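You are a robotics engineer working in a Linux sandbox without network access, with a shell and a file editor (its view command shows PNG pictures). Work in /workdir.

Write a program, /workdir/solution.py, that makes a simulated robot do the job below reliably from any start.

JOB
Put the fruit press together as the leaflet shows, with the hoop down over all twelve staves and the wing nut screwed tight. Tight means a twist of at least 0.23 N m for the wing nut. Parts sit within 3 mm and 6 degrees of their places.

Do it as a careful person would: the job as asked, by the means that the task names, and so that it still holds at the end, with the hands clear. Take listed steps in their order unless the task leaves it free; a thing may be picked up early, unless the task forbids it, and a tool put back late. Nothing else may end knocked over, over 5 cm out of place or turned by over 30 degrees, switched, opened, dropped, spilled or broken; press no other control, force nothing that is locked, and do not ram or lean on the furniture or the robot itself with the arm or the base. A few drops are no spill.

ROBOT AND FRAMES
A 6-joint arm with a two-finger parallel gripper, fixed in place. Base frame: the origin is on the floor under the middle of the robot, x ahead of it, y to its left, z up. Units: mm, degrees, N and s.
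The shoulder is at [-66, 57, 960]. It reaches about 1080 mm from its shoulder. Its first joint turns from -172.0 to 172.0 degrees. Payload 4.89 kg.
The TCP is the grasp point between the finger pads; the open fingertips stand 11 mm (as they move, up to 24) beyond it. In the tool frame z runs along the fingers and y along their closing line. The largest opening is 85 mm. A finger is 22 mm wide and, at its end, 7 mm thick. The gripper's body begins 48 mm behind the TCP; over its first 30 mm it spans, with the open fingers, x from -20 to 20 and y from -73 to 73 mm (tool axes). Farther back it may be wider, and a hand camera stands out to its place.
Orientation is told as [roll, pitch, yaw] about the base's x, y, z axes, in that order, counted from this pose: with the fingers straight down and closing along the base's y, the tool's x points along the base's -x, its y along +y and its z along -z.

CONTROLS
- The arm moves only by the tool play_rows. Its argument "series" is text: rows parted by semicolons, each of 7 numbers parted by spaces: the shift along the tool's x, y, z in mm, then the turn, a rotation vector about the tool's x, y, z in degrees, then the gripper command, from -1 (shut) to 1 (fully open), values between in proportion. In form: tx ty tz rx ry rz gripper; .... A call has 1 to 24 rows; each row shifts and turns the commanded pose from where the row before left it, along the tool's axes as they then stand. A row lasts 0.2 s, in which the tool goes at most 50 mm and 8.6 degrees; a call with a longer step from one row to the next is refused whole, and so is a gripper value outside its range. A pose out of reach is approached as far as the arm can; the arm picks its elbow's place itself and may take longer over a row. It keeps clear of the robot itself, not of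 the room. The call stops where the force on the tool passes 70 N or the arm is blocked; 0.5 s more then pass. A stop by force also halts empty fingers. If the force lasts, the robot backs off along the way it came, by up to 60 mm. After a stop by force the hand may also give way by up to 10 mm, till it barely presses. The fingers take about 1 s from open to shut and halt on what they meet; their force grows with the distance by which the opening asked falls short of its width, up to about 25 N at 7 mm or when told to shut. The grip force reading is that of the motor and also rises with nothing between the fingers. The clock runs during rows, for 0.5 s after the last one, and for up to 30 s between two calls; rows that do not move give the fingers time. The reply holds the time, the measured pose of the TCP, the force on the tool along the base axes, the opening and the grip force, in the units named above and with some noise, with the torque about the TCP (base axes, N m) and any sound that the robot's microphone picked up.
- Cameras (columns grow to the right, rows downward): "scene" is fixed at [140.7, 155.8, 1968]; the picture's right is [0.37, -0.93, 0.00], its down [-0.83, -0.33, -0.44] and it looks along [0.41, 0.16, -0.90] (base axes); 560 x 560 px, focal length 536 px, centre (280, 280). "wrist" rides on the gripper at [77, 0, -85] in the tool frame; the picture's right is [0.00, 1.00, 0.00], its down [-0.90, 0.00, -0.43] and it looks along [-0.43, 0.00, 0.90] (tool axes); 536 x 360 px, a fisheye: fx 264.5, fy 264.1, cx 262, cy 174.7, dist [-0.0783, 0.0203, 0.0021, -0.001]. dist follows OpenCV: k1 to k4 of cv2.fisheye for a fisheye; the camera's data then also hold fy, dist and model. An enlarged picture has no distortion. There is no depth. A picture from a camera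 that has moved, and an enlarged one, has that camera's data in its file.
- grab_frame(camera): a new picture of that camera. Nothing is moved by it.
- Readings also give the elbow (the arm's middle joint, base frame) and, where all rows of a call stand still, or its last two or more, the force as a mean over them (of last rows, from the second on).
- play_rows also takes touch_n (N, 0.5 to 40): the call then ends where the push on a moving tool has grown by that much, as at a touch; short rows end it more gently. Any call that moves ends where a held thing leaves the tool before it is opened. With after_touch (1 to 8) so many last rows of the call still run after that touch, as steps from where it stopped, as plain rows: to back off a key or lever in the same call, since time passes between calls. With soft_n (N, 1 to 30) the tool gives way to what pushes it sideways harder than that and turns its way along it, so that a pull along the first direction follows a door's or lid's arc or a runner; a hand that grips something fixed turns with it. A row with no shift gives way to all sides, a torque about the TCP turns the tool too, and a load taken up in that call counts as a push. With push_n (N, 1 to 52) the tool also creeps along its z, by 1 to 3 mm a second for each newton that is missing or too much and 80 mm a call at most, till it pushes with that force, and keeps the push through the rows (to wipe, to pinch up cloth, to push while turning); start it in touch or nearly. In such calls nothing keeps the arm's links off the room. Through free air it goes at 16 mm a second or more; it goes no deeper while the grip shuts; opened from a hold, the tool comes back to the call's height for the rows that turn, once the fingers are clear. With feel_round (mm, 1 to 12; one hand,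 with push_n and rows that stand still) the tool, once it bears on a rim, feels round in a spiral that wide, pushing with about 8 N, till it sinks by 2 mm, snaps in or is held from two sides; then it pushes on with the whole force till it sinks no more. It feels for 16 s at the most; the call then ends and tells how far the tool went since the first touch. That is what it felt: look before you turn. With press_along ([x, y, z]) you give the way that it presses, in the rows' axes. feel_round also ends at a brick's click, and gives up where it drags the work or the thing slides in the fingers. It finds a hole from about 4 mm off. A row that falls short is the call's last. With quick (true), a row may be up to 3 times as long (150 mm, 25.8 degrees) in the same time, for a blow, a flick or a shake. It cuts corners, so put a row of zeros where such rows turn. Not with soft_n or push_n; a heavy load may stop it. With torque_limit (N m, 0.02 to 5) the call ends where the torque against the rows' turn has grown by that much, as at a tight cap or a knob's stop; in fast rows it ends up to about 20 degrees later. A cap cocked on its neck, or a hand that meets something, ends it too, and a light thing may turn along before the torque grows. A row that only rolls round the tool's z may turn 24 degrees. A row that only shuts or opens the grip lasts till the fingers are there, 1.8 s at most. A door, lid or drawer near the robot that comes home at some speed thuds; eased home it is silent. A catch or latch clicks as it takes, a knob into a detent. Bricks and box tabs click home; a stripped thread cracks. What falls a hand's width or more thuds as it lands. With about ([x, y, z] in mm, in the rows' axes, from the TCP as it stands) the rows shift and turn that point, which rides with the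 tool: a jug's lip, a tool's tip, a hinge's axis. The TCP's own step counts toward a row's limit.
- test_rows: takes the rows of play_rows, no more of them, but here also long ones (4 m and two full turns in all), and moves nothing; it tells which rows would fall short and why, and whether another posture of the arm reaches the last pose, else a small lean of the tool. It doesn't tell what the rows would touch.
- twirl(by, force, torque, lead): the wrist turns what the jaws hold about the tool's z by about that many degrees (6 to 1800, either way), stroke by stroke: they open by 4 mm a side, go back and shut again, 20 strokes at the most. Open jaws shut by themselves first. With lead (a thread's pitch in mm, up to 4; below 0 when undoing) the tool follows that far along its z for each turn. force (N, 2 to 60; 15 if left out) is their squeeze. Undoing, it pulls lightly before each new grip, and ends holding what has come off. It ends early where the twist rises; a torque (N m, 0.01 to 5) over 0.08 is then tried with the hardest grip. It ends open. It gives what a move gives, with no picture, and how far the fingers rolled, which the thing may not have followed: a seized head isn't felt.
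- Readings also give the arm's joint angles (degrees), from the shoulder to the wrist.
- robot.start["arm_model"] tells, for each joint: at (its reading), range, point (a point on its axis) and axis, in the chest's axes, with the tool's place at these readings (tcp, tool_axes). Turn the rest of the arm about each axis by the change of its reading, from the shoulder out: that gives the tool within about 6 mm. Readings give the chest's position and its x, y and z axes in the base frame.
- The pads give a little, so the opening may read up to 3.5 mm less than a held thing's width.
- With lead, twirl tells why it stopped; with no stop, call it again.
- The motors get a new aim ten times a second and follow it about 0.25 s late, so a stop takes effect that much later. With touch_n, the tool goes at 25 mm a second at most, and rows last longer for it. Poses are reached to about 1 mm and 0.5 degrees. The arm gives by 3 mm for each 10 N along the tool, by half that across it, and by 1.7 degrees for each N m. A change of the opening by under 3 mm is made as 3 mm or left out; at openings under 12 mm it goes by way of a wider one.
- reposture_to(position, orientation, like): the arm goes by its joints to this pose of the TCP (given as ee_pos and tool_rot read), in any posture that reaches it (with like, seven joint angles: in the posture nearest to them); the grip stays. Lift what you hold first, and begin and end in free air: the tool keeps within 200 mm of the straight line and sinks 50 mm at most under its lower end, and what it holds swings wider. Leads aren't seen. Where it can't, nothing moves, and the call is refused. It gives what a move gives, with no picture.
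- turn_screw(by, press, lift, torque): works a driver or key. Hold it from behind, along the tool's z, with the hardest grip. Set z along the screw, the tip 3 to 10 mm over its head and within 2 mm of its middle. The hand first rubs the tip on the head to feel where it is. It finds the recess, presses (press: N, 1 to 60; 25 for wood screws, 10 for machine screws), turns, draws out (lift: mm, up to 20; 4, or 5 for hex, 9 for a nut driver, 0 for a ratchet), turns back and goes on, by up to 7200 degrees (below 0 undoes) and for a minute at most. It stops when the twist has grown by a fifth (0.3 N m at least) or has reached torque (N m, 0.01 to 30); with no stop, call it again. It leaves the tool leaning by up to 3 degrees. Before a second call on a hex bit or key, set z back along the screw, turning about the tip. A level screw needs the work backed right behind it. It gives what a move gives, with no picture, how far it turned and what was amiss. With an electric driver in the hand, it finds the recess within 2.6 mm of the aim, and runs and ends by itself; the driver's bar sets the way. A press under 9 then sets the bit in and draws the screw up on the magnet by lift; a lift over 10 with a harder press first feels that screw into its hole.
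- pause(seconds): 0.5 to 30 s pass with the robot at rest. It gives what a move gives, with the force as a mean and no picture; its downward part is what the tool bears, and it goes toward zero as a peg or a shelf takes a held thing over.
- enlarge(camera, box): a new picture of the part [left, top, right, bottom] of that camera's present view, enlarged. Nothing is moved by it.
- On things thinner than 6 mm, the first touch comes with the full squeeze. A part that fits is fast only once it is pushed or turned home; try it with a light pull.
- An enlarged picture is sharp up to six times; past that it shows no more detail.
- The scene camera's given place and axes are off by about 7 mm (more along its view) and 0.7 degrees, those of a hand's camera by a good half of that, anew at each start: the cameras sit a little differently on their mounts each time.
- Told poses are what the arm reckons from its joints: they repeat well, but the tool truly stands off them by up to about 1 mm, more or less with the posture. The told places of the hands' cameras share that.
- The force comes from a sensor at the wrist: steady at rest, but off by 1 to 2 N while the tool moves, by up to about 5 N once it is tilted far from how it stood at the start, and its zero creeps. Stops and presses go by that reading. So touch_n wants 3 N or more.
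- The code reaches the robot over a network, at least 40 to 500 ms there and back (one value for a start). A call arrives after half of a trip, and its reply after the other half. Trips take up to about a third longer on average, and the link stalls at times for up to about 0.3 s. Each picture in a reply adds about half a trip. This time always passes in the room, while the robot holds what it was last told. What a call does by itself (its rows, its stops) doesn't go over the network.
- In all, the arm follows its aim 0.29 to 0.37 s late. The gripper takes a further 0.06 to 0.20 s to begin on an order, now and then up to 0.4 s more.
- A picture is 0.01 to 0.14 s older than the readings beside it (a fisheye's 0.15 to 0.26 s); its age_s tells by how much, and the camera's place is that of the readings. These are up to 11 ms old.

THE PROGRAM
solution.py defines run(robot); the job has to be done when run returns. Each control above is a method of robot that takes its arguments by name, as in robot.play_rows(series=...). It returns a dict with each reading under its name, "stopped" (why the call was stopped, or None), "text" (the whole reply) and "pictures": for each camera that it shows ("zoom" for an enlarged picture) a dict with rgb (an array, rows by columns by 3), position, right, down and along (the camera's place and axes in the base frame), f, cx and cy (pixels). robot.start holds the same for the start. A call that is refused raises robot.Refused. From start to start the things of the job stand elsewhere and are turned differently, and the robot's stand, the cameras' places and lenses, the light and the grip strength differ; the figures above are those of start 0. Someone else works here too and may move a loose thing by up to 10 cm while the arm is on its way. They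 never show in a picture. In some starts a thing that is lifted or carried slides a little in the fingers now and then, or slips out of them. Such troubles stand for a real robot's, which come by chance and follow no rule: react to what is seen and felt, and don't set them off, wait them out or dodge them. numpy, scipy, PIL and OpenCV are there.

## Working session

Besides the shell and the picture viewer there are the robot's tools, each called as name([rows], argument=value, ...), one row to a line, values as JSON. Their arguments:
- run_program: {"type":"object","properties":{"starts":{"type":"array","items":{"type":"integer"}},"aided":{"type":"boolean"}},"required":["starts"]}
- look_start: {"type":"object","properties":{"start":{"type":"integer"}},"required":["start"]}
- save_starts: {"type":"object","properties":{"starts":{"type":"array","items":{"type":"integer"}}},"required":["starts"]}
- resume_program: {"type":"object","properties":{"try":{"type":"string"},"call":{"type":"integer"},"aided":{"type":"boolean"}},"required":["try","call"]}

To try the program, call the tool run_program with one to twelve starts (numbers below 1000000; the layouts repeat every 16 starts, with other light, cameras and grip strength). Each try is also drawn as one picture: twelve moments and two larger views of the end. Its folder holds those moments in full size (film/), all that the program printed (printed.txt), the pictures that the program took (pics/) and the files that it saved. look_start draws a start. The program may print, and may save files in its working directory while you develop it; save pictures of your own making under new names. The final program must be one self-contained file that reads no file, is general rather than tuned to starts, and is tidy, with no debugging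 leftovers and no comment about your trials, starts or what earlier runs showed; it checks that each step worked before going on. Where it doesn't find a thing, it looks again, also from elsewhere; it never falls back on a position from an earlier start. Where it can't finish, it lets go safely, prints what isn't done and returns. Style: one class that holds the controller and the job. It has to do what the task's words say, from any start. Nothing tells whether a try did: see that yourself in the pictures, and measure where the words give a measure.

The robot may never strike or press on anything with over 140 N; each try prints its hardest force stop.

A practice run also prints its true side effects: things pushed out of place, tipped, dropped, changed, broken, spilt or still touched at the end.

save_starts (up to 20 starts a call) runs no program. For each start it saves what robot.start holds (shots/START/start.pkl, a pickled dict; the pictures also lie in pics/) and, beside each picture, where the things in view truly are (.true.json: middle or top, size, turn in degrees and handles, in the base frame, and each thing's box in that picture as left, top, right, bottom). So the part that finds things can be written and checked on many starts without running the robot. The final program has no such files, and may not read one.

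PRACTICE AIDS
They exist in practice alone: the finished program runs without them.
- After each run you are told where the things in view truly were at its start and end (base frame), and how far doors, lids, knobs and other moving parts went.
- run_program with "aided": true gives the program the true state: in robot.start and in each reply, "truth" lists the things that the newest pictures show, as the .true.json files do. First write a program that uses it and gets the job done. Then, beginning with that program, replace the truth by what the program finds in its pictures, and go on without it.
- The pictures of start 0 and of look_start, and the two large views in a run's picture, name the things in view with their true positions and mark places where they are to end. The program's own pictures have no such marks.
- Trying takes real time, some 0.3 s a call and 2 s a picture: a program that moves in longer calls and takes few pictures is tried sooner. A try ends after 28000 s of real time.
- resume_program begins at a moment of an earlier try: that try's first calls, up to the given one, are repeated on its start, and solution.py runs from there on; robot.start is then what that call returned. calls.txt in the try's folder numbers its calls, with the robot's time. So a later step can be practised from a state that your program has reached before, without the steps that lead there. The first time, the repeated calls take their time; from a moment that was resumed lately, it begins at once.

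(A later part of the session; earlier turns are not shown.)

```bash
cd /workdir && cat src/b_robot.py | sed -n 1,560p
```

```text
# --------------------------------------------------------------------------- hand and arm

DOWNWARD = np.diag([-1.0, 1.0, -1.0])
OPEN = 85.0


def pointing(yaw, tilt):
    """The tool's axes: fingers down, the hand leaning by tilt to its camera's side, which is -x
    at yaw 0."""
    return turn([0, 0, yaw]) @ turn([0, -tilt, 0]) @ DOWNWARD


def fingertip(width):
    """How far the fingertips stand beyond the TCP."""
    return np.sqrt(57.5 ** 2 - (width / 2 - 5.5) ** 2) - 33


@lru_cache(maxsize=None)
def hand_solids(width):
    half, tip = width / 2, fingertip(width)
    crank = np.radians(30) - np.arcsin((half - 5.5) / 57.5)
    knuckle = np.array([30.6 + 32 * np.cos(crank), -84 + 32 * np.sin(crank)])
    finger = [(-11, 11, half, half + 7.5, tip - 38, tip), (-11, 11, half, half + 14, tip - 45, tip - 16),
              (-14, 14, half + 2, half + 31, tip - 58, tip - 33), (-14, 14, 25, knuckle[0], -92, -72)]
    finger += [(-14, 14, y - 7, y + 7, z - 7, z + 7)
               for y, z in np.linspace(knuckle, [half + 25.5, tip - 52], 5)]
    finger += [(-20, 20, y - 6, y + 6, z - 7, z + 7)
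               for y, z in np.linspace([12.7, -78], [half + 7, tip - 45], 5)]
    return finger + [(x0, x1, -y1, -y0, z0, z1) for x0, x1, y0, y1, z0, z1 in finger] + [
        (-20, 20, -32, 32, -80, -52), (0, 38, -242, -75), (62, 103, -14, 14, -116, -76),
        (30, 70, -14, 14, -135, -100), (-70, -38, -15, 15, -128, -88)]


@lru_cache(maxsize=None)
def hand_skin(width):
    return skin(hand_solids(width), 9.0)


def read_arm(start):
    """The arm's joints, without the one that does not move."""
    model = {name: np.array(value) for name, value in start["arm_model"].items()}
    moving = np.linalg.norm(model["axis"], axis=1) > 0.5
    return SimpleNamespace(
        chest=frame(start["chest position"], np.array(start["chest axes"]).T), moving=moving,
        at=model["at"][moving], points=model["point"][moving], axes=model["axis"][moving],
        limits=model["range"][moving] + [14, -14], tool=frame(model["tcp"], model["tool_axes"].T))


def chain(arm, angles):
    """The joints' points and axes and the tool's pose at these angles."""
    pose, points, axes = arm.chest, [], []
    for point, axis, angle in zip(arm.points, arm.axes, angles - arm.at):
        points.append(carry(pose, point))
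        axes.append(pose[:3, :3] @ axis)
        rotation = turn(axis * angle)
        pose = pose @ frame(point - rotation @ point, rotation)
    return np.array(points), np.array(axes), pose @ arm.tool


def polar(arm, point):
    """A point's distance and bearing from the arm's first axis."""
    x, y = np.asarray(point)[:2] - carry(arm.chest, arm.points[0])[:2]
    return np.hypot(x, y), np.degrees(np.arctan2(y, x))


def wrist_yaw(arm, pose):
    """The tool's yaw, counted so that the last joint stays within its range."""
    neutral = polar(arm, pose[:3, 3])[1] - 15
    return neutral + wrap(yaw_of(pose) - neutral)


def comfortable(angles):
    """Whether the wrist is well away from being straight and the elbow from the robot's body behind it."""
    return 30 < abs(angles[4]) < 150 and angles[1] > np.interp(angles[0], [8, 22, 30, 40, 70, 100],
                                                               [-95, -55, -26, -17, -13, -4])


def posture(arm, pose):
    """The joint angles that reach the pose well within their ranges, or None."""
    home = arm.chest @ arm.tool
    swing = polar(arm, pose[:3, 3])[1] - polar(arm, home[:3, 3])[1]
    angles = arm.at + [swing, 0, 0, 0, 0, swing - wrist_yaw(arm, pose) + wrist_yaw(arm, home)]
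    for _ in range(14):
        points, axes, tool = chain(arm, angles)
        miss = np.r_[pose[:3, 3] - tool[:3, 3], 5 * turn_vector(pose[:3, :3] @ tool[:3, :3].T)]
        if np.linalg.norm(miss) < 1:
            return angles if comfortable(angles) else None
        slopes = np.c_[np.radians(np.cross(axes, tool[:3, 3] - points)), 5 * axes]
        step = np.linalg.solve(slopes @ slopes.T + 0.02 * np.eye(6), slopes @ miss)
        angles = np.clip(angles + step / max(1, np.abs(step).max() / 25), *arm.limits.T)
    return None


def wrist_points(arm, angles):
    """Points along the middle of the forearm and the wrist."""
    points, axes, _ = chain(arm, angles)
    corners = [*points[2:5], points[5] - 100 * axes[5]]
    return np.vstack([np.linspace(a, b, 6) for a, b in zip(corners, corners[1:])])


def keep_shoulder_off(arm, edge):
    """Limits the first joint, so that the shoulder's housing stays short of the table's edge at x."""
    reach = (edge - 15 - carry(arm.chest, arm.points[0])[0]) / 190
    arm.limits[0, 0] = -np.degrees(np.arcsin(np.clip(reach, 0.58, 1)))


def steps_between(start, goal, length, angle):
    """Poses from start to goal in a straight line, no farther apart than this length and angle."""
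    shift, twist = goal[:3, 3] - start[:3, 3], turn_vector(start[:3, :3].T @ goal[:3, :3])
    count = int(max(np.linalg.norm(shift) / length, np.linalg.norm(twist) / angle)) + 1
    return [frame(start[:3, 3] + shift * i / count, start[:3, :3] @ turn(twist * i / count))
            for i in range(1, count + 1)]


def series(start, poses, opening):
    """The rows that lead from start through the poses."""
    changes = [inverse(before) @ after for before, after in zip([start, *poses], poses)]
    rows = [[*change[:3, 3], *turn_vector(change[:3, :3]), 2 * opening / OPEN - 1] for change in changes]
    return "; ".join(" ".join(f"{value:.4f}" for value in row) for row in rows)


# ---------------------------------------------------------------------------------- the job

def grips(width, opening, height, tilts, yaws=range(0, 360, 15), back=0.0, side=0.0):
    """Ways to hold a part, each with the tool's pose on it. They are given by the part's width,
    the opening on the way to it, the height of the fingers' lowest corner over its underside, the
    hand's tilts and yaws, and how far the fingertips stand from its axis, away from the camera
    and along the closing line."""
    found = []
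    for yaw, tilt in product(yaws, tilts):
        rotation = pointing(0, tilt)
        tips = np.array([back, side, height + 11 * abs(np.sin(np.radians(tilt)))])
        pose = upright([0, 0, 0], yaw) @ frame(tips - fingertip(width) * rotation[:, 2], rotation)
        found.append(SimpleNamespace(width=width, opening=opening, pose=pose))
    return found


def side_grips(kind, tilts):
    """Ways to hold a round part from beside its axis."""
    width, height, side = {"strainer": (24, 5.5, 0), "ram": (42, 65, 0), "hoop": (5, 16.5, 71.5),
                           "block": (54, 2, 0), "washer": (40, 1.5, 0), "nut": (66, 14, 0)}[kind]
    yaws = [*range(70, 111, 5), *range(250, 291, 5)] if kind == "nut" else range(0, 360, 15)
    return [grip for tilt, sign in product(tilts, (-1, 1)) for grip in grips(
        width, width + 16, height, [sign * tilt], yaws, sign * (12 - 11 * abs(np.cos(np.radians(tilt)))), side)]


@lru_cache(maxsize=None)
def righting_grips(kind):
    """Ways to hold a fallen part by which it can be stood up; a stave is taken near either end."""
    def above(level, grips):
        return [grip for grip in grips if carry(grip.pose, hand_skin(grip.opening))[:, 2].min() > level]

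    if kind != "stave":
        return above(0, side_grips(kind, (35, 45, 58, 72)))
    found = []
    for (width, depth, yaws), (reach, play), height, tilt in product(
            ((26, 10, (90, 270)), (10, 26, (0, 180))), ((9, 14), (7, 7)), (50, 75), range(-75, 61, 15)):
        back = np.sign(tilt) * (reach - depth / 2 - 11 * np.cos(np.radians(tilt)))
        found += above(22, grips(width, width + play, height, [tilt], yaws, back))
    return found + [SimpleNamespace(width=grip.width, opening=grip.opening, pose=overturned(kind) @ grip.pose)
                    for grip in found]


def step(name, kind, seat, entry, grips, spare=None):
    """A step of the leaflet: the part's seat on the pan, the height at which it is threaded, its grips
    and spare ones for a seat that those do not reach. The nut comes to rest on the thread, over its seat."""
    return SimpleNamespace(name=name, kind=kind, seat=seat, entry=entry, grips=grips, spare=spare or grips,
                           rest=seat[2, 3] + 9.5 * (kind == "nut"),
                           yaws=yaw_of(seat) + np.arange(0, 360, 180 if kind == "stave" else 15))


def leaflet():
    def on_spindle(name, kind, z, grips):
        return step(name, kind, upright([0, 0, z]), SPINDLE_TOP, grips)

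    steps = [on_spindle("strainer disc", "strainer", PAN_FLOOR, grips(24, 44, 5.5, (40,), back=5)),
             on_spindle("ram", "ram", 45, grips(42, 62, 65, (30, 35), back=5))]
    for i in range(12):
        seat = upright([0, 0, 0], 90 + 30 * i) @ upright([SOCKET_RADIUS, 0, PAN_FLOOR], 90)
        steps.append(step(f"stave {i + 1}", "stave", seat, SOCKET_TOP,
                          *(grips(10, 28, 80, [25 * side], (0, 180), back=5 * side) for side in (1, -1))))
    steps.append(step("hoop", "hoop", upright([0, 0, 134]), 147, grips(5, 20, 16.5, (0, 10), side=71.5)))
    for i, tilts in enumerate([(28, 35), (10, 25, 35), (10, 25, 35)]):
        steps.append(on_spindle(f"block {i + 1}", "block", 135 + 18 * i, grips(54, 70, 2, tilts, back=7)))
    steps.append(on_spindle("washer", "washer", 189, grips(40, 56, 1.5, (0, 10, 25))))
    steps.append(on_spindle("wing nut", "nut", 199, grips(28, 44, 4, (0, 8, 15, 25), (0, 28, 152, 180, 208, 332))))
    return steps


def loose_part(kind, pose, score=1.0, stray=False):
    """A thing that is not part of the press yet. A stray one may lie any way, and on other things."""
    return SimpleNamespace(kind=kind, pose=pose, score=score, stray=stray)


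def middle_of(part):
    return carry(part.pose, [0, 0, SHAPES[part.kind].height / 2])


@lru_cache(maxsize=None)
def part_skin(kind):
    return skin(SHAPES[kind].solids, 5)


def surface(kind, pose):
    return carry(pose, part_skin(kind))


def gap_around(part, bodies):
    """How far the part stays from the bodies; below zero, how far it reaches into them."""
    gap = distance(bodies, surface(part.kind, part.pose)).min()
    if part.kind == "stave":
        gap = min(gap, distance(bodies, carry(part.pose, np.linspace([0, 0, 5], [0, 0, 100], 20))).min() - 4.6)
    return gap


def fallen(part):
    return lean_of(part.pose) > (8 if part.kind == "stave" else 35)


def hover(part, grip):
    """The tool's pose from which it comes down to the grip, square to the closing line."""
    goal = part.pose @ grip.pose
    way = np.array([0, 0, 1]) - goal[2, 1] * goal[:3, 1]
    depth = surface(part.kind, part.pose)[:, 2].max() - carry(goal, hand_skin(grip.width))[:, 2].min()
    return shifted(goal, way / way[2] * (depth + (90 if fallen(part) else 22)))


def overlap(part, other):
    """Whether two parts would be in the same place."""
    if part.stray or other.stray:
        return np.linalg.norm(middle_of(part) - middle_of(other)) < 12
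    return apart(part.pose, other.pose) < 0.6 * (SHAPES[part.kind].radius + SHAPES[other.kind].radius)


def wall(foot, lean, half_width, height):
    """A body that leans back from a line on the table, as the leaflet does."""
    return foot @ frame(rotation=turn([0, lean, 0])), [(0, 200, -half_width, half_width, -100, height)]


SURE, SEEN, LIKELY = 0.55, 0.42, 0.32
CRAMPED = 1000
TIGHT = 0.45
PROBES = 2.2 * np.array([(0, 0), (0, 0), (-1, 0), (1, 0), (0, -1), (0, 1), (0, 0), (-2, 1), (2, -1), (-2, -1), (2, 1)])
SMALL = ("block", "washer", "nut")


class Stuck(Exception):
    """The job cannot go on."""


class Slipped(Exception):
    """The held part has left the fingers."""


class FruitPress:
    """Drives the robot and assembles the press."""

    def __init__(self, robot):
        self.robot = robot
        self.arm = read_arm(robot.start)
        keep_shoulder_off(self.arm, 0)
        self.note(robot.start)
        self.aim, self.opening = self.tool, OPEN
        self.lens = make_view(robot.start["pictures"]["wrist"])
        self.camera = inverse(self.tool) @ self.lens.told
        self.mount = np.zeros(6)
        self.level = self.arm.chest[2, 3] - 60
        self.pan = None
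        self.steps = leaflet()
        self.loose, self.seated = [], []
        self.boards, self.table, self.leaflet = [], [], []
        self.spills, self.failures = [], []
        self.hunts = 0
        self.held = None

    # ------------------------------------------------------------------------------ motion

    def note(self, reply):
        rotation = Rotation.from_euler("xyz", reply["tool_rot"], degrees=True).as_matrix()
        self.tool = frame(reply["ee_pos"], rotation @ DOWNWARD)
        self.width = reply["gripper_width"]
        self.force, self.moment = np.array(reply["force"]), np.array(reply["moment"])
        self.angles = np.array(reply["joint angles"])[self.arm.moving]

    def play(self, poses, **options):
        """Moves through the poses; tells whether the last one was reached."""
        for first in range(0, len(poses), 24):
            batch = poses[first:first + 24]
            reply = self.robot.play_rows(series=series(self.aim, batch, self.opening), **options)
            self.aim = batch[-1]
            self.note(reply)
            short = reply["stopped"] or np.linalg.norm(self.tool[:3, 3] - self.aim[:3, 3]) > 8
            if short:
                self.aim = self.tool
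            if self.held and self.width < 0.6 * self.held.width:
                self.held, self.opening = None, self.held.grip.opening
                raise Slipped
            if short:
                return False
        return True

    def go(self, *goals, stride=35.0, **options):
        """Moves in straight lines through the goals and comes to rest."""
        poses = []
        for start, goal in zip([self.aim, *goals], goals):
            poses += steps_between(start, goal, stride, 8.0)
        return self.play(poses + [goals[-1]] * 2, **options)

    def true_up(self, goal):
        """Takes the free hand right to this pose; side loads draw the commanded pose off its aim."""
        miss = inverse(self.tool) @ goal
        if np.linalg.norm(miss[:3, 3]) > 1.3 or np.linalg.norm(turn_vector(miss[:3, :3])) > 1.1:
            self.aim = self.tool
            self.go(goal)

    def set_jaws(self, opening):
        self.opening = opening
        self.play([self.aim] * 3)

    def within_reach(self, pose):
        """The nearest pose on the same bearing that the arm reaches."""
        radius, bearing = polar(self.arm, pose[:3, 3])
        way = turn([0, 0, bearing]) @ [np.sign(500 - radius), 0, 0]
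        for length in range(0, 400, 15):
            if posture(self.arm, shifted(pose, way * length)) is not None:
                return shifted(pose, way * length)
        return pose

    def overhead(self, pose):
        """The pose raised till the hand and what it holds pass over the spindle and the leaflet."""
        points = np.vstack([hand_skin(10), surface(self.held.kind, self.held.pose) if self.held else hand_skin(OPEN)])
        pose = shifted(pose, [0, 0, max(self.level + SPINDLE_TOP + 20 - carry(pose, points)[:, 2].min(), 0)])
        while distance(self.leaflet, carry(pose, points)).min() < 25:
            pose = shifted(pose, [0, 0, 15])
        return pose

    def route(self, goal, *onward):
        """A way up, across over everything and down to the goal, from which the arm gets on to
        the onward poses as well; None if there is none."""
        rise, fall = (self.within_reach(self.overhead(pose)) for pose in (self.aim, goal))
        first, last = posture(self.arm, rise), posture(self.arm, fall)
        if last is None:
            return None
        first = self.angles if first is None else first
        count = int(max(apart(rise, fall) / 100, np.abs(last - first).max() / 23)) + 1
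        for bulge in (0, 12, 25) if count > 1 else (0,):
            across = [first + share * (last - first) + bulge * np.sin(np.pi * share) * np.array([0, 1, -1, 0, 0, 0])
                      for share in np.arange(1, count) / count]
            way = [rise, *(self.within_reach(self.overhead(chain(self.arm, angles)[2])) for angles in across),
                   fall, goal]
            if "would fall short" not in self.robot.test_rows(series=series(self.aim, [*way, *onward], OPEN)):
                return way
        return None

    def travel(self, plans):
        """Takes the first plan that the arm can follow. A plan is a goal and poses that have to be
        within reach from there. Returns the plan's number once at its goal, else None."""
        for number, plan in enumerate(islice(plans, 24)):
            way = self.route(*plan)
            if way:
                if not self.go(*way, stride=40.0):
                    return None
                self.true_up(way[-1])
                return number
        return None

    # ------------------------------------------------------------------------------ seeing

    def look(self, point, radius):
        """An enlarged picture of the surroundings of a point."""
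        camera = nudged(self.tool @ self.camera, self.mount)
        half = max(45.0, self.lens.f * np.arctan(radius / np.linalg.norm(point - camera[:3, 3])))
        size = np.array(self.lens.rgb.shape[1::-1])
        middle = np.clip(project(self.lens, point, camera), 0, size)
        box = np.r_[np.maximum(middle - half, 0), np.minimum(middle + half, size)]
        picture = self.robot.enlarge(camera="wrist", box=[int(v) for v in box])["pictures"]["zoom"]
        return make_view(picture, self.mount, [(self.tool, hand_solids(round(self.width)))])

    def vantages(self, point, away, slant, swing, aside):
        """Poses from which the camera sees the point, best first. It comes from the robot's side,
        swung round from there and slanting as asked, as far as the arm's reach allows."""
        bearing, sight = polar(self.arm, point)[1] + swing, turn([0, -18, 0])[:, 2]
        point = point + turn([0, 0, bearing]) @ [0, aside, 0]
        options = product(range(-10, 50, 5), range(-90, 91, 30))
        for other, veer in sorted(options, key=lambda option: abs(option[0] - slant) + 0.7 * abs(option[1])):
            rotation = pointing(bearing + veer, other - 18)
            pose = self.overhead(frame(point - rotation @ (self.camera[:3, 3] + away * sight), rotation))
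            if posture(self.arm, pose) is not None:
                yield [pose]

    def view_of(self, point, radius, away, slant=10, swing=0, aside=0):
        self.travel(self.vantages(point, away, slant, swing, aside))
        if not self.held and self.opening < OPEN:
            self.set_jaws(OPEN)
        view = self.look(point, radius)
        view.spot, view.half = point, radius
        return view

    def press_bodies(self):
        bodies = [(self.pan, SHAPES["pan"].solids + SHAPES["spout"].solids)]
        return bodies + [(self.pan @ done.seat, SHAPES[done.kind].solids) for done in self.seated]

    def bodies(self, without=None):
        """The press, the rack's rails and the loose parts."""
        rails = [(board.pose, SHAPES[board.kind].solids[1:]) for board in self.boards if board is not without]
        return self.press_bodies() + rails + [(part.pose, SHAPES[part.kind].solids)
                                              for part in self.loose if part is not without]

    def slabs(self):
        """The two boards as bodies."""
        return [(board.pose, SHAPES[board.kind].solids[:1]) for board in self.boards]

    # ----------------------------------------------------------------------------- the pan

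    def spot_pan(self, view, centre, half, levels, others=()):
        """The pan's likeliest pose in one view, with its support."""
        options = [(0.0, None)]
        for _, rough in scan(view, "pan", centre, half, levels, YAWS["pan"], pixel=2.5, count=2):
            nearby = rough[2, 3] + np.array([-6, 0, 6])
            for _, pose in scan(view, "pan", rough[:3, 3], 8, nearby, YAWS["pan"], count=1):
                bodies = [(pose @ seat, solids) for seat, solids in others]
                pose = fit([view], "pan", pose, [3, 3, 6, 0, 0, 3], bodies)
                options.append((support([view], "pan", pose, bodies), pose))
        return max(options, key=lambda option: option[0])

    def calibrate(self, rough):
        """Measures the pan and the camera's mount from all round; tells whether the views agree."""
        views, poses = [], []
        for stand in ((330, 10, -75), (300, 15, -20, -150), (260, 35, -10), (300, 15, 20, 150), (280, 25, 70)):
            view = self.view_of(carry(rough, [0, 0, 70]), 140, *stand)
            score, pose = self.spot_pan(view, rough[:3, 3], 110, [rough[2, 3]])
            if score > SEEN:
                views, poses, rough = views + [view], poses + [pose], pose
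        if len(views) < 4:
            return False
        slopes = np.vstack([np.c_[np.eye(3), -view.told[:3, :3]] for view in views] + [0.2 * np.eye(6)[3:]])
        places = np.r_[np.concatenate([pose[:3, 3] for pose in poses]), np.zeros(3)]
        solution = np.linalg.lstsq(slopes, places, rcond=None)[0]
        mount = np.r_[solution[3:], np.zeros(3)]
        for view in views:
            view.pose = nudged(view.told, mount)
        pan = fit(views, "pan", upright(solution[:3], yaw_of(rough)), [3, 3, 5, 0, 0, 3],
                  reaches=(2.0, 1.4, 1.0, 0.7, 0.5), mount=mount)
        if min(support([view], "pan", pan) for view in views) < SEEN:
            return False
        self.mount, self.level = mount, pan[2, 3]
        self.pan = max((pan @ upright([0, 0, 0], angle) for angle in range(0, 360, 30)),
                       key=lambda pose: support(views, "spout", pose))
        self.leaflet = [wall(frame(pan[:3, 3] + [130, 0, 0]), 20, 225, 300)]
        keep_shoulder_off(self.arm, pan[0, 3] - 235)
        return True

    def find_pan(self):
        for x, y in ((500, 250), (500, -100), (450, 600), (320, 250), (680, 250), (680, -100), (650, 550)):
            spot = carry(self.arm.chest, [x, y, self.level - self.arm.chest[2, 3]])
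            view = self.view_of(spot, 300, 440)
            score, rough = self.spot_pan(view, spot, 220, self.level + np.arange(-60, 61, 12))
            if score > SEEN and (self.calibrate(rough) or self.calibrate(rough)):
                return
        raise Stuck("the pan was not found")

    def hiding_pan(self):
        """What may hide the pan: the seated parts and the held one."""
        held = [(self.tool @ self.held.pose, SHAPES[self.held.kind].solids)] if self.held else []
        return self.press_bodies()[1:] + held

    def track_pan(self, view):
        """Measures the pan anew; tells whether the view shows it where it was."""
        expected = upright([*self.pan[:2, 3], self.level], yaw_of(self.pan))
        score, pose = refine([view], "pan", expected, [1.5, 1.5, 0.3, 0, 0, 0.8], self.hiding_pan())
        if score > SEEN:
            self.pan = pose
        return score > SEEN

    def refind_pan(self):
        """Finds the pan after it was moved, and returns the view that shows it."""
        seated = [(done.seat, SHAPES[done.kind].solids) for done in self.seated]
        for swing in (0, 60, -60, 30):
            view = self.view_of(carry(self.pan, [0, 0, 60]), 240, 420, 10, swing)
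            score, pose = self.spot_pan(view, self.pan[:3, 3], 130, [self.level], seated)
            if score > LIKELY:
                self.pan = max((upright([*pose[:2, 3], self.level], yaw_of(pose) + angle)
                                for angle in range(0, 360, 30)),
                               key=lambda pan: support([view], "spout", pan)
                               - abs(wrap(yaw_of(pan) - yaw_of(self.pan))) / 200)
                if self.track_pan(view):
                    return view
        raise Stuck("the pan is no longer to be seen")

    # ---------------------------------------------------------------------- the loose parts

    def rests(self, part, bodies=()):
        """Whether the part would rest on the table, a board or one of the bodies, and reach into none."""
        return not self.table or abs(gap_around(part, [*self.table, *self.slabs(), *bodies])) < 4

    def refit(self, views, kind, pose, others):
        """The support and pose of a part near this pose: on the table, on a board or, if it is
        small, leaning on a board's edge."""
        twist = 4 if kind in YAWS else 0
        flat = [upright([*pose[:2, 3], self.level + rise], yaw_of(pose)) for rise in (0, BOARD, BOARD / 2)]
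        starts = [start for start in flat[:2] if self.rests(loose_part(kind, start))] or flat[:2]
        score, found = max((refine(views, kind, start, [2.5, 2.5, 0.4, 0, 0, twist], others, tries=1)
                            for start in starts), key=lambda option: option[0])
        leans = lean_of(pose) > 3
        if kind in SMALL and (leans or score < 0.7):
            rival, leaning = refine(views, kind, pose if leans else flat[2], [2, 2, 2, 8, 8, twist],
                                    others, np.array([0, 0, SHAPES[kind].height]))
            if lean_of(leaning) > 5 and rival > score + (0.06 if len(views) > 1 or not leans else -0.2):
                return rival, leaning
        return score, found

    def showing(self, views, part):
        """Those of the views that have enough of the part in sight."""
        return [view for view in views if len(outline(view, part.kind, part.pose, self.bodies(part))[0]) > 25]

    def remeasure(self, part, views):
        """Measures a part anew; returns False if the views should show it there, and do not."""
        views, others = self.showing(views, part), self.bodies(part)
        if not views:
            return True
        if part.stray:
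            score, pose = refine(views, part.kind, part.pose, [1, 1, 1, 1, 1, 2 * (part.kind in YAWS)], others,
                                 np.array([0, 0, SHAPES[part.kind].height / 2]))
        else:
            score, pose = self.refit(views, part.kind, part.pose, others)
        if score > LIKELY:
            part.pose = pose
        return score > LIKELY

    def known(self, kind):
        return [part for part in self.loose if part.kind == kind]

    def forget(self, *parts):
        self.loose = [other for other in self.loose if all(other is not part for part in parts)]

    def failed_on(self, part):
        """The tool's poses in the failed attempts at a part in this place."""
        return [tool for place, tool in self.failures if np.linalg.norm(place - middle_of(part)) < 12]

    def missing(self, kind):
        """Whether fewer loose parts of this kind are known than are still needed."""
        return len(self.known(kind)) < sum(step.kind == kind for step in self.steps[len(self.seated):])

    def admit(self, parts, least):
        """Notes the best of these finds as far as they are missing and can lie where they seem to."""
        for part in sorted(parts, key=lambda part: 0.05 * len(self.failed_on(part)) - part.score):
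            seated = [loose_part(done.kind, self.pan @ done.seat) for done in self.seated if done.kind == part.kind]
            if (part.score > least and self.missing(part.kind) and len(self.failed_on(part)) < 7
                    and not any(overlap(other, part) for other in self.loose + seated)
                    and self.rests(part, self.bodies() + self.leaflet if part.stray else ())):
                self.loose.append(part)

    def standing(self, views, kinds):
        """The parts of these kinds that seem to stand on the table or on a board, as two views
        show them. A single kind is searched for more keenly."""
        press, found, keen = self.press_bodies(), [], len(kinds) == 1
        for kind in kinds:
            guesses = [loose_part(kind, pose, score) for view in views for score, pose in scan(
```

```bash
cd /workdir && cat src/b_robot.py | sed -n 560,1090p
```

```text
            guesses = [loose_part(kind, pose, score) for view in views for score, pose in scan(
                view, kind, view.spot, view.half, self.level + np.array([0, BOARD]), YAWS.get(kind, (0.0,)),
                count=24 if keen else 6) if score > (0.28 if keen else 0.38) and apart(pose, self.pan) > 100]
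            tried = []
            for guess in sorted(guesses, key=lambda guess: -guess.score):
                showing = [view for view in views if len(outline(view, kind, guess.pose, press)[0]) > 15
                           and apart(frame(view.spot), guess.pose) < 1.2 * view.half]
                taken = any(part.score > SURE and overlap(part, guess) for part in found + self.loose)
                if len(showing) > 1 and not taken and len(tried) < 40 and all(
                        apart(guess.pose, pose) > 5 for pose in tried):
                    tried.append(guess.pose)
                    guess.score, guess.pose = self.refit(showing, kind, guess.pose, press)
                    found.append(guess)
        return found

    def strays(self, views, kind):
        """The parts of this kind that seem to lie any way round the spot that the views look at."""
        find = {"stave": find_staves, "nut": find_nuts}.get(kind, partial(find_rounds, kind))
        spot, others = views[0].spot, self.bodies() + self.leaflet
        return [loose_part(kind, pose, score, True)
                for score, pose in find(views, spot - [230, 230, 24], spot + [230, 230, 220], others)]

    def sweep(self, forward, swing):
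        """Views of the table to both sides of the pan."""
        spots = [self.pan[:3, 3] + [forward - 20, side, 0] for side in np.arange(-440, 500, 155)]
        if self.tool[1, 3] > self.pan[1, 3]:
            spots.reverse()
        return [self.view_of(spot, 240, 400, 5, swing) for spot in spots]

    def find_rack(self, views):
        """The pose of the rack, found by the staves that stand in it, or None."""
        self.admit(self.standing(views, ["stave"]), LIKELY)
        staves, self.loose = [part.pose for part in self.loose], []
        if len(staves) < 6:
            return None
        inner = min(staves, key=lambda pose: sum(apart(pose, other) for other in staves))
        options = []
        for slot in RACK_SLOTS:
            score, rack = refine(views, "rack", upright(np.r_[inner[:2, 3], self.level + BOARD] - slot),
                                 [1.5, 1.5, 0, 0, 0, 0.7], tries=1)
            filled = sum(apart(rack @ frame(place), pose) < 5 for place in RACK_SLOTS for pose in staves)
            options.append((score + 0.02 * filled, rack))
        score, rack = max(options, key=lambda option: option[0])
        return rack if score > 0.45 else None

    def survey(self):
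        """Finds the rack, the board, the leaflet and the table's edges, which go with it, and the parts."""
        for stand in ((0, 0), (60, 40), (-60, -40)):
            views = self.sweep(*stand)
            rack = self.find_rack(views)
            if rack is not None:
                break
        else:
            raise Stuck("the rack of staves was not found")
        self.boards = [loose_part("rack", rack), loose_part("board", rack @ frame([0, -580, 0]))]
        self.table = [(rack, [(-181, 900, -750, 900, -100, -BOARD)])]
        self.leaflet = [wall(rack @ frame([147, -301, -BOARD]), 30, 211, 300)]
        keep_shoulder_off(self.arm, rack[0, 3] - 202)
        self.loose = [loose_part("stave", rack @ upright(slot, 90)) for slot in RACK_SLOTS]
        self.admit(self.standing(views, list(filter(self.missing, SHAPES))), LIKELY)

    def hunt(self, place):
        """Looks from all round at a place where parts may have been moved or have fallen."""
        self.hunts += 1
        spot, swing = np.r_[place[:2], self.level + 20], wrap(23 * self.hunts, 60)
        views = [self.view_of(spot, 200, 380, slant, swing + veer)
                 for slant, veer in ((30, -80), (30, 0), (0, 0), (30, 80))]
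        if apart(self.pan, frame(spot)) < 200 and not self.track_pan(views[2]):
            self.refind_pan()
        for board in self.boards:
            score, pose = refine(views, board.kind, board.pose, [3, 3, 0, 0, 0, 1], self.bodies(board))
            if score > LIKELY and apart(board.pose, frame(spot)) < 200:
                board.pose = pose
        self.forget(*(part for part in self.loose
                      if apart(part.pose, frame(spot)) < 170 and not self.remeasure(part, views)))
        for kind in filter(self.missing, SHAPES):
            standing = self.standing(views, [kind])
            self.admit(standing, SURE)
            if self.missing(kind):
                self.admit(self.strays(views, kind), SEEN - 0.06 * (kind == "nut"))
                self.admit(standing, LIKELY)

    def search(self, kind):
        """The known loose parts of this kind. While there is none, it hunts ever more widely."""
        for forward in (0, 110, -70):
            for place in [*self.spills[::-1], *self.pan[:3, 3] + [(forward, y, 0) for y in (200, -200, 0, 400, -400)]]:
                if self.known(kind):
                    return self.known(kind)
                self.hunt(place)
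        raise Stuck(f"no {kind} was found")

    def review(self, part):
        """Looks at a part and at its neighbours, and searches for those that have moved. Returns
        the view if the part is where it was."""
        view = self.view_of(middle_of(part), 110 if part.kind == "stave" else 190, 330)
        near = [other for other in self.loose if other is part or (
            other.kind != "stave" and not other.stray and apart(other.pose, part.pose) < view.half)]
        gone = [other for other in near if not self.remeasure(other, [view])]
        if apart(self.pan, part.pose) < view.half + 40 and not self.track_pan(view):
            self.refind_pan()
        self.lose(*gone)
        return view if any(other is part for other in self.loose) else None

    def lose(self, *parts):
        """Gives up what is known of these parts, and looks for them anew."""
        self.forget(*parts)
        for part in parts:
            self.failures.append((middle_of(part), self.aim))
            if self.missing(part.kind):
                self.hunt(middle_of(part))

    # ------------------------------------------------------------------------------ picking

    def room(self, tool, opening, bodies, floor):
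        """How far the hand and the wrist stay from the bodies; minus infinity if the arm does not
        reach the pose, or the fingers would go below the floor."""
        hand = carry(tool, hand_skin(opening))
        angles = posture(self.arm, tool) if hand[:, 2].min() > floor - 1 else None
        if angles is None:
            return -np.inf
        bodies = [body for body in bodies if apart(body[0], tool) < 380] + self.leaflet
        wrist, back = wrist_points(self.arm, angles), hand[hand_skin(opening)[:, 2] < -50]
        return min(distance(bodies, hand).min(), back[:, 2].min() - floor,
                   min(distance(bodies, wrist).min(), wrist[:, 2].min() - floor) - 58)

    def awkwardness(self, start, goal, opening, bodies, floor):
        """Small for a way down with room around it, on which the hand comes from the robot's side."""
        room = np.inf
        for pose in [goal, *steps_between(goal, start, 50, 8)]:
            room = room if room == -np.inf else min(room, self.room(pose, opening, bodies, floor))
        return CRAMPED * (room < -1) + 3 * max(0, 18 - room) + 0.1 * (180 - lean_of(goal)) \
            + 0.06 * abs(wrap(yaw_of(goal) - 0.7 * polar(self.arm, goal[:3, 3])[1]))

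    def obstacles(self, part):
        """What the hand has to keep off when it takes this part, and the level on which that lies.
        What stands behind the leaflet's line is not known, so the hand stays before it."""
        points = surface(part.kind, part.pose)
        floor = points[:, 2].min()
        line = max(self.leaflet[0][0][0, 3] + 3, points[:, 0].max() + 8)
        behind = wall(frame([line, part.pose[1, 3], self.level]), 20, 2000, 600)
        return self.bodies(part) + [behind] + (self.slabs() if floor < self.level + 4 else []), floor

    def rate(self, part, grips):
        """The grips that the arm can take on the part and their costs, best first. Grips like
        those that have failed on it count as worse."""
        bodies, floor = self.obstacles(part)
        options = []
        for grip in grips:
            goal = part.pose @ grip.pose
            if abs(goal[2, 1]) < 0.57 and lean_of(goal) > 120:
                alike = sum((np.abs(np.diag(goal.T @ tool))[1:3] > [0.9, 0.98]).sum() for tool in self.failed_on(part))
                cost = self.awkwardness(hover(part, grip), goal, grip.opening, bodies, floor)
                cost += 20 * max(0, 1.5 - self.room(goal, grip.width, bodies, floor)) if part.stray else 0
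                options.append((cost + 50 * alike + 15 * (grip.opening - grip.width < 10), grip))
        return sorted((option for option in options if option[0] < np.inf), key=lambda option: option[0])

    def take(self, part, grips, views=()):
        """Goes over the part, measures it from there and grasps it by the first of the grips that
        the arm reaches; tells whether it is in the hand."""
        self.opening = grips[0].opening if grips else OPEN
        chosen = self.travel([hover(part, grip), part.pose @ grip.pose] for grip in grips)
        if chosen is not None:
            before, model = part.pose, SHAPES[part.kind]
            view = self.look(middle_of(part), max(model.radius, model.height / 2) + 20)
            if self.remeasure(part, [*views, view]) and all(
                    support([near], part.kind, part.pose, self.bodies(part)) > LIKELY
                    for near in self.showing([view], part)):
                if np.linalg.norm(turn_vector(before[:3, :3].T @ part.pose[:3, :3])) > 12:
                    return False
                if self.grasp(part, grips[chosen]):
                    return True
        self.lose(part)
        return False

    def grasp(self, part, grip):
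        """Comes down on the part, grips and lifts it; tells whether it is in the hand."""
        goal, start = part.pose @ grip.pose, hover(part, grip)
        self.opening = grip.opening
        self.go(start)
        if not self.go(goal, touch_n=5) and self.tool[2, 3] < goal[2, 3] + 4:
            self.go(shifted(self.aim, [0, 0, 2]))
        if self.tool[2, 3] < goal[2, 3] + 6.5:
            self.set_jaws(0)
            if abs(self.width - grip.width + 1) < 3.5:
                taken = inverse(self.tool) @ part.pose
                taken[1, 3] -= (taken @ grip.pose)[1, 3]
                if part.kind == "stave" and taken[2, 2] > 0:
                    taken = taken @ overturned(part.kind)
                self.held = SimpleNamespace(kind=part.kind, pose=taken, taken=taken, width=self.width, grip=grip)
                self.forget(part)
                if self.go(start, touch_n=12 if fallen(part) else 40):
                    return True
                self.held = None
            self.set_jaws(grip.opening)
        self.go(start, stride=12)
        return False

    def roomier(self, part):
        """The shift that slides a part over the table to where it has most room around and above
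        it, or None if that gains little."""
        bodies, floor = self.obstacles(part)

        def gaps(shift):
            return [gap_around(loose_part(part.kind, shifted(part.pose, shift + [0, 0, z])), bodies + self.leaflet)
                    for z in (0, 25, 50)]

        here = gaps(np.zeros(3))
        best, merit = None, min(here) + 5
        for angle in range(0, 360, 15) if floor < self.level + BOARD + 4 else ():
            for length in range(8, 130, 8):
                shift = turn([0, 0, angle]) @ [length, 0, 0]
                there, below = gaps(shift), np.r_[(middle_of(part) + shift)[:2], self.level - 45]
                if there[0] < min(here[0], 0) - 1.5:
                    break
                if min(*there, 40) - 0.05 * length > merit and distance(self.table, below) < -35:
                    best, merit = shift, min(*there, 40) - 0.05 * length
        return best

    def drag(self, part):
        """Slides a lying stave to where it has more room, with the shut fingertips pressing on it.
        Tells whether there was a way to."""
        shift, (bodies, floor), options = self.roomier(part), self.obstacles(part), []
        if shift is None:
            return False
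        for along, grip in product((52, 30, 75, 10, 95), grips(0, 0, 0, (0, 25, -25), range(0, 360, 30))):
            point = carry(part.pose, [0, 0, along])
            column = point + np.arange(0, 30, 0.5)[:, None] * [0, 0, 1]
            top = column[distance([(part.pose, [STAVE])], column) < 0.5][-1]
            start = shifted(grip.pose, top)
            cost = max(self.awkwardness(shifted(pose, [0, 0, 100]), pose, 0, bodies, floor)
                       for pose in (start, shifted(start, shift)))
            options.append((cost + abs(along - 52) / 2, start))
        starts = [start for cost, start in sorted(options, key=lambda option: option[0]) if cost < CRAMPED]
        self.opening = 0
        chosen = self.travel([shifted(start, [0, 0, 100]), start, shifted(start, shift)] for start in starts)
        if chosen is None:
            return False
        start = starts[chosen]
        if self.go(shifted(start, [0, 0, 5]), touch_n=5):
            self.go(shifted(start, [0, 0, -5]), touch_n=4)
            self.play([self.aim] * 2 + steps_between(self.aim, shifted(self.aim, shift), 6, 8),
                      push_n=6, press_along=list(-self.aim[2, :3]))
        self.aim = self.tool
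        self.go(shifted(self.aim, [0, 0, 100]), stride=20)
        return True

    def move_aside(self, part):
        """Lifts a fallen round part as it lies and lays it down in the open. Tells whether there was a way to."""
        options = self.rate(part, side_grips(part.kind, (75, 90, 105, 120, 135)))
        if options and self.take(part, [grip for cost, grip in options if cost < CRAMPED + 200]):
            self.set_down(shifted(part.pose, -np.r_[middle_of(part)[:2], self.obstacles(part)[1]]))
        return bool(options)

    def make_room(self, part):
        """Takes away the standing part that is nearest to a fallen one, or else moves that one.
        Tells whether there was a way to."""
        def gap(other):
            return gap_around(part, [(other.pose, SHAPES[other.kind].solids)])

        near = [other for other in self.loose if not other.stray and gap(other) < 30]
        if not near:
            return self.drag(part) if part.kind == "stave" else self.move_aside(part)
        other = min(near, key=gap)
        step = next(step for step in self.steps if step.kind == other.kind)
        if self.take(other, [grip for _, grip in self.rate(other, step.grips)]):
            self.set_down()
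        return True

    def stand_up(self, part):
        """Stands a fallen part up. Where it lies cramped, that is tried by turns with making room."""
        options = self.rate(part, righting_grips(part.kind))
        cramped = not options or options[0][0] > CRAMPED
        if cramped != len(self.failed_on(part)) % 2 and self.make_room(part):
            self.lose(part)
        elif self.take(part, [grip for cost, grip in options if cost < CRAMPED + 200]):
            self.set_down()

    def set_down(self, rest=np.eye(4)):
        """Stands the held part on a free place of a board, or lays it there in this pose, turned
        so that its top points to the robot."""
        held, bodies = self.held, self.bodies()
        rack, board = (board.pose for board in self.boards)
        spots = [carry(board, [x, y, 0]) for x in range(-100, 101, 25) for y in range(-90, 91, 30)]
        spots += [carry(rack, [x, -128, 0]) for x in range(-100, 101, 50)]
        spots.sort(key=lambda spot: abs(polar(self.arm, spot)[0] - 500) / 8
                   - min(gap_around(loose_part(held.kind, frame(spot)), bodies), 50))
        options = []
        for (rank, spot), yaw in product(enumerate(spots[:8]), range(0, 360, 30)):
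            pose = upright(spot, yaw) @ rest
            goal = pose @ inverse(held.pose)
            cost = self.awkwardness(shifted(goal, [0, 0, 45]), goal, held.grip.opening, bodies, spot[2])
            options.append((cost + 2 * rank + 40 * pose[0, 2], goal))
        goals = [goal for _, goal in sorted(options, key=lambda option: option[0])]
        chosen = self.travel([shifted(goal, [0, 0, 45]), goal] for goal in goals)
        if chosen is None:
            raise Stuck(f"the {held.kind} cannot be set down")
        if self.go(shifted(goals[chosen], [0, 0, 6]), touch_n=5):
            self.play([shifted(goals[chosen], [0, 0, z]) for z in np.arange(5, -16, -1.5)], touch_n=4)
        pose, lies = self.tool @ held.pose, lean_of(rest) > 1
        self.release()
        self.loose.append(loose_part(held.kind, pose if lies else upright(pose[:3, 3], yaw_of(pose)), stray=lies))

    def pick(self, step, grips):
        """Takes up a loose part for this step. Stray ones come first, as they may be in the way."""
        for _ in range(40):
            part = min(self.search(step.kind), key=lambda part: (
                len(self.failed_on(part)) // 3, not part.stray, part.score < SEEN - 0.04,
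                polar(self.arm, part.pose[:3, 3])[0]))
            if fallen(part):
                self.stand_up(part)
                continue
            views = [] if part.stray else [self.review(part)]
            if None not in views and self.take(part, [grip for _, grip in self.rate(part, grips)], views):
                return
        raise Stuck(f"the {step.name} could not be taken up")

    # ------------------------------------------------------------------------------ placing

    def over_seat(self, step, yaw, z, grip=None):
        """The tool's pose that holds the part, as it is held or with this grip, upright over its seat
        with its underside at z."""
        return self.pan @ upright([*step.seat[:2, 3], z], yaw) @ (grip.pose if grip else inverse(self.held.pose))

    def reaches_seat(self, step, grip):
        """Whether the arm gets the part down to its seat with this grip."""
        return any(all(posture(self.arm, self.over_seat(step, yaw, z, grip)) is not None
                       for z in (SPINDLE_TOP + 25, SPINDLE_TOP / 2, step.seat[2, 3] - 15)) for yaw in step.yaws)

    def bring(self, step):
        """Takes the held part over its seat, turned so that the hand has most room. Returns the
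        part's yaw on the pan, or None."""
        bodies, seat = self.bodies()[len(self.seated) + 1:], step.seat[2, 3]
        yaws = sorted(step.yaws, key=lambda yaw: self.awkwardness(
            *(self.over_seat(step, yaw, z) for z in (step.entry + 20, seat)),
            self.held.grip.opening, bodies, self.level))
        chosen = self.travel([self.over_seat(step, yaw, z) for z in (SPINDLE_TOP + 25, seat - 15)] for yaw in yaws)
        return None if chosen is None else yaws[chosen]

    def measure_held(self):
        """Measures how the part lies in the fingers, through which it may have slid."""
        kind, pose = self.held.kind, self.tool @ self.held.taken
        height = SHAPES[kind].height
        view = self.look(carry(pose, [0, 0, height / 2 - 5]), max(SHAPES[kind].radius, height / 2) + 20)
        spread = {"stave": [0.4, 0.7, 2, 0.5, 1, 0.5], "hoop": [1.5, 1, 2, 2, 2, 0],
                  "nut": [1.5, 0.7, 2, 1, 2, 3]}.get(kind, [1.5, 0.7, 2, 0.7, 2, 0])
        pivot = carry(inverse(pose) @ self.tool, [0, 0, 15])
        score, pose = max((refine([view], kind.replace("stave", "held stave"), shifted(pose, [0, 0, -slide]),
                                  spread, self.press_bodies(), pivot)
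                           for slide in range(0, 29 if height > 50 else 15, 7)), key=lambda option: option[0])
        if score > LIKELY:
            self.held.pose = inverse(self.tool) @ pose

    def measure_pan(self, step):
        """Measures the pan from where the hand stands; tells whether it was where it had been."""
        return self.track_pan(self.look(carry(self.pan, [*step.seat[:2, 3] / 2, SOCKET_TOP]), 110))

    def rise(self, step, pose):
        """How far a part with this pose stands over the place where it should come to rest."""
        return pose[2, 3] - self.pan[2, 3] - step.rest

    def lower(self, step, yaw, offset):
        """Lowers the held part by touch, slowly through its entry, at an offset along the hand's
        level axes. A stave that meets the socket's rim feels round for it. Tells whether it went in."""
        aside = turn([0, 0, yaw_of(self.aim)])[:, :2] @ offset
        heights = [*np.arange(4, -4, -1.0) + step.entry, *np.linspace(step.entry - 4, step.rest - 15, 8)]
        poses = [shifted(self.over_seat(step, yaw, z), aside) for z in heights]
        if self.go(shifted(poses[0], [0, 0, 8]), poses[0], touch_n=6):
            self.play(poses, touch_n=5)
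        depth, gap = step.entry - step.rest, self.rise(step, self.tool @ self.held.pose)
        if step.kind == "stave" and abs(gap - depth) < 6:
            self.play([self.aim] * 3, push_n=6, feel_round=5, press_along=list(-self.aim[2, :3]))
            self.go(shifted(self.aim, [0, 0, -35]), touch_n=8)
        elif 2.5 < gap <= depth - 6:
            self.go(poses[-1], touch_n=12)
        return self.rise(step, self.tool @ self.held.pose) < np.clip(depth - 8, 4, 10)

    def place(self, step):
        """Sets the held part on its seat. Where it catches, it is lifted, measured anew and tried
        a little aside. Tells whether it got there."""
        for probe in PROBES:
            yaw = self.bring(step)
            if yaw is None:
                continue
            self.measure_held()
            if not self.measure_pan(step):
                self.refind_pan()
            elif self.lower(step, yaw, probe):
                return True
        return False

    def release(self, opening=None):
        opening, self.held = opening or self.held.grip.width + 10, None
        self.set_jaws(opening)
        self.go(shifted(self.aim, [0, 0, 25]), stride=12)

    def locate(self, step):
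        """Looks at the press; returns the step's part if it is on or over its seat, else None."""
        slant, rises, yaws, spread = 20, (0, 12), [0], [0.5, 0.5, 3, 0, 0, 0]
        if step.kind == "stave":
            slant, rises, spread = 40, [0], [0.5, 0.5, 0.3, 0.8, 0.8, 0]
        elif step.kind == "hoop":
            spread[3:5] = 2, 2
        elif step.kind == "nut":
            yaws, spread[5] = range(0, 180, 20), 4
        for swing in (0, 70, -70):
            view = self.view_of(carry(self.pan, [0, 0, 100]), 125, 300, slant, swing)
            if not self.track_pan(view):
                view = self.refind_pan()
            others = self.press_bodies()[:len(self.seated)]
            score, pose = max((refine([view], step.kind, self.pan @ step.seat @ upright([0, 0, rise], yaw),
                                      spread, others) for rise, yaw in product(rises, yaws)),
                              key=lambda option: option[0])
            if score > SEEN:
                return loose_part(step.kind, pose, score, True)
        return None

    def fit_in(self, step):
        """Brings a part to the step's seat and checks that it is there; the nut only to the thread.
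        Returns the part's pose."""
        choices = sorted([step.grips, step.spare], key=lambda grips: not self.reaches_seat(step, grips[0]))
        for _ in range(10):
            with suppress(Slipped):
                self.pick(step, choices[0])
                if not self.place(step):
                    self.set_down()
                    choices.reverse()
                    continue
                self.release()
            place = self.tool[:3, 3]
            self.seated.append(step)
            part = self.locate(step)
            if part and self.rise(step, part.pose) < 4:
                return part.pose
            self.seated.pop()
            if part:
                self.loose.append(part)
            else:
                self.spills.append(place)
                self.hunt(place)
        raise Stuck(f"the {step.name} could not be seated")

    # ----------------------------------------------------------------------------- the nut

    def roll(self, angle, stride, lead=0.0, **options):
        """Screws the hand along its own axis, clockwise from above if the angle is positive."""
        angles = np.linspace(0, angle, int(np.ceil(abs(angle) / stride)) + 1)[1:]
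        return self.play([self.aim @ upright([0, 0, lead * done / 360], done) for done in angles], **options)

    def spin(self, start, first_turn):
        """Turns the gripped nut on by half turns; tells whether it has met resistance."""
        for angle in [first_turn] + [180] * 7:
            if not self.roll(angle, 20, lead=4, torque_limit=0.12):
                return True
            self.set_jaws(80)
            self.roll(-180, 23, lead=4)
            self.true_up(frame(start[:3, 3], self.aim[:3, :3]))
            self.set_jaws(0)
        return False

    def twist(self, idle, span):
        """Turns the gripped nut slowly on, the fingers coming to bear on its wings; tells whether
        it got tight within this span."""
        while span > 0:
            lack = TIGHT - (self.moment[2] - idle)
            if lack < 0:
                return True
            angle = np.clip(1.5 + lack / 0.08, 2, 6)
            self.roll(angle, 2)
            span -= angle
        return False

    def tighten(self, step, nut):
        """Screws the nut down and twists it tight."""
        last_yaw = polar(self.arm, nut[:3, 3])[1] - 75
        snug = False
        for _ in range(10):
            down = self.rise(step, nut) < -5.5
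            first_turn = (yaw_of(nut) - last_yaw) % 180
            grip = step.grips[0]
            start = upright([*self.pan[:2, 3], self.level + step.seat[2, 3] + 4], last_yaw + first_turn) @ grip.pose
            self.opening = grip.opening
            if self.travel([[shifted(start, [0, 0, 45])]]) is None:
                continue
            if self.go(start, touch_n=5):
                self.true_up(start)
            idle = self.moment[2]
            self.set_jaws(0)
            tight = False
            if snug and down:
                tight = self.twist(idle, first_turn + 90)
            elif snug:
                self.roll(first_turn - 210, 20, torque_limit=0.3)
                snug = False
            else:
                snug = self.spin(start, first_turn + 1)
            self.release(grip.opening + 10)
            seen = self.locate(step)
            if seen is None:
                raise Stuck("the wing nut is no longer to be seen on the spindle")
            nut = seen.pose
            if tight and self.rise(step, nut) < -5.5:
                return
        raise Stuck("the wing nut did not get tight")

    # ----------------------------------------------------------------------------- the job

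    def withdraw(self):
        """Puts down what is still held, and takes the open hand up and clear of the press."""
        with suppress(Slipped, Stuck, self.robot.Refused):
            if self.held:
                self.set_down()
        self.held, self.opening = None, min(max(self.width, self.opening), OPEN)
        self.go(shifted(self.overhead(self.aim), [0, 0, 30]))

    def assemble(self):
        try:
            if self.pan is None:
                self.find_pan()
                self.survey()
            for step in self.steps[len(self.seated):]:
                pose = self.fit_in(step)
            self.tighten(self.steps[-1], pose)
            print("The press is assembled and its wing nut is tight.")
        except (Stuck, self.robot.Refused) as trouble:
            undone = [step.name for step in self.steps[len(self.seated):]] + ["tightening the wing nut"]
            print(f"Stopped: {trouble}. Not done: {', '.join(undone)}.")
        self.withdraw()


def run(robot):
    FruitPress(robot).assemble()
```

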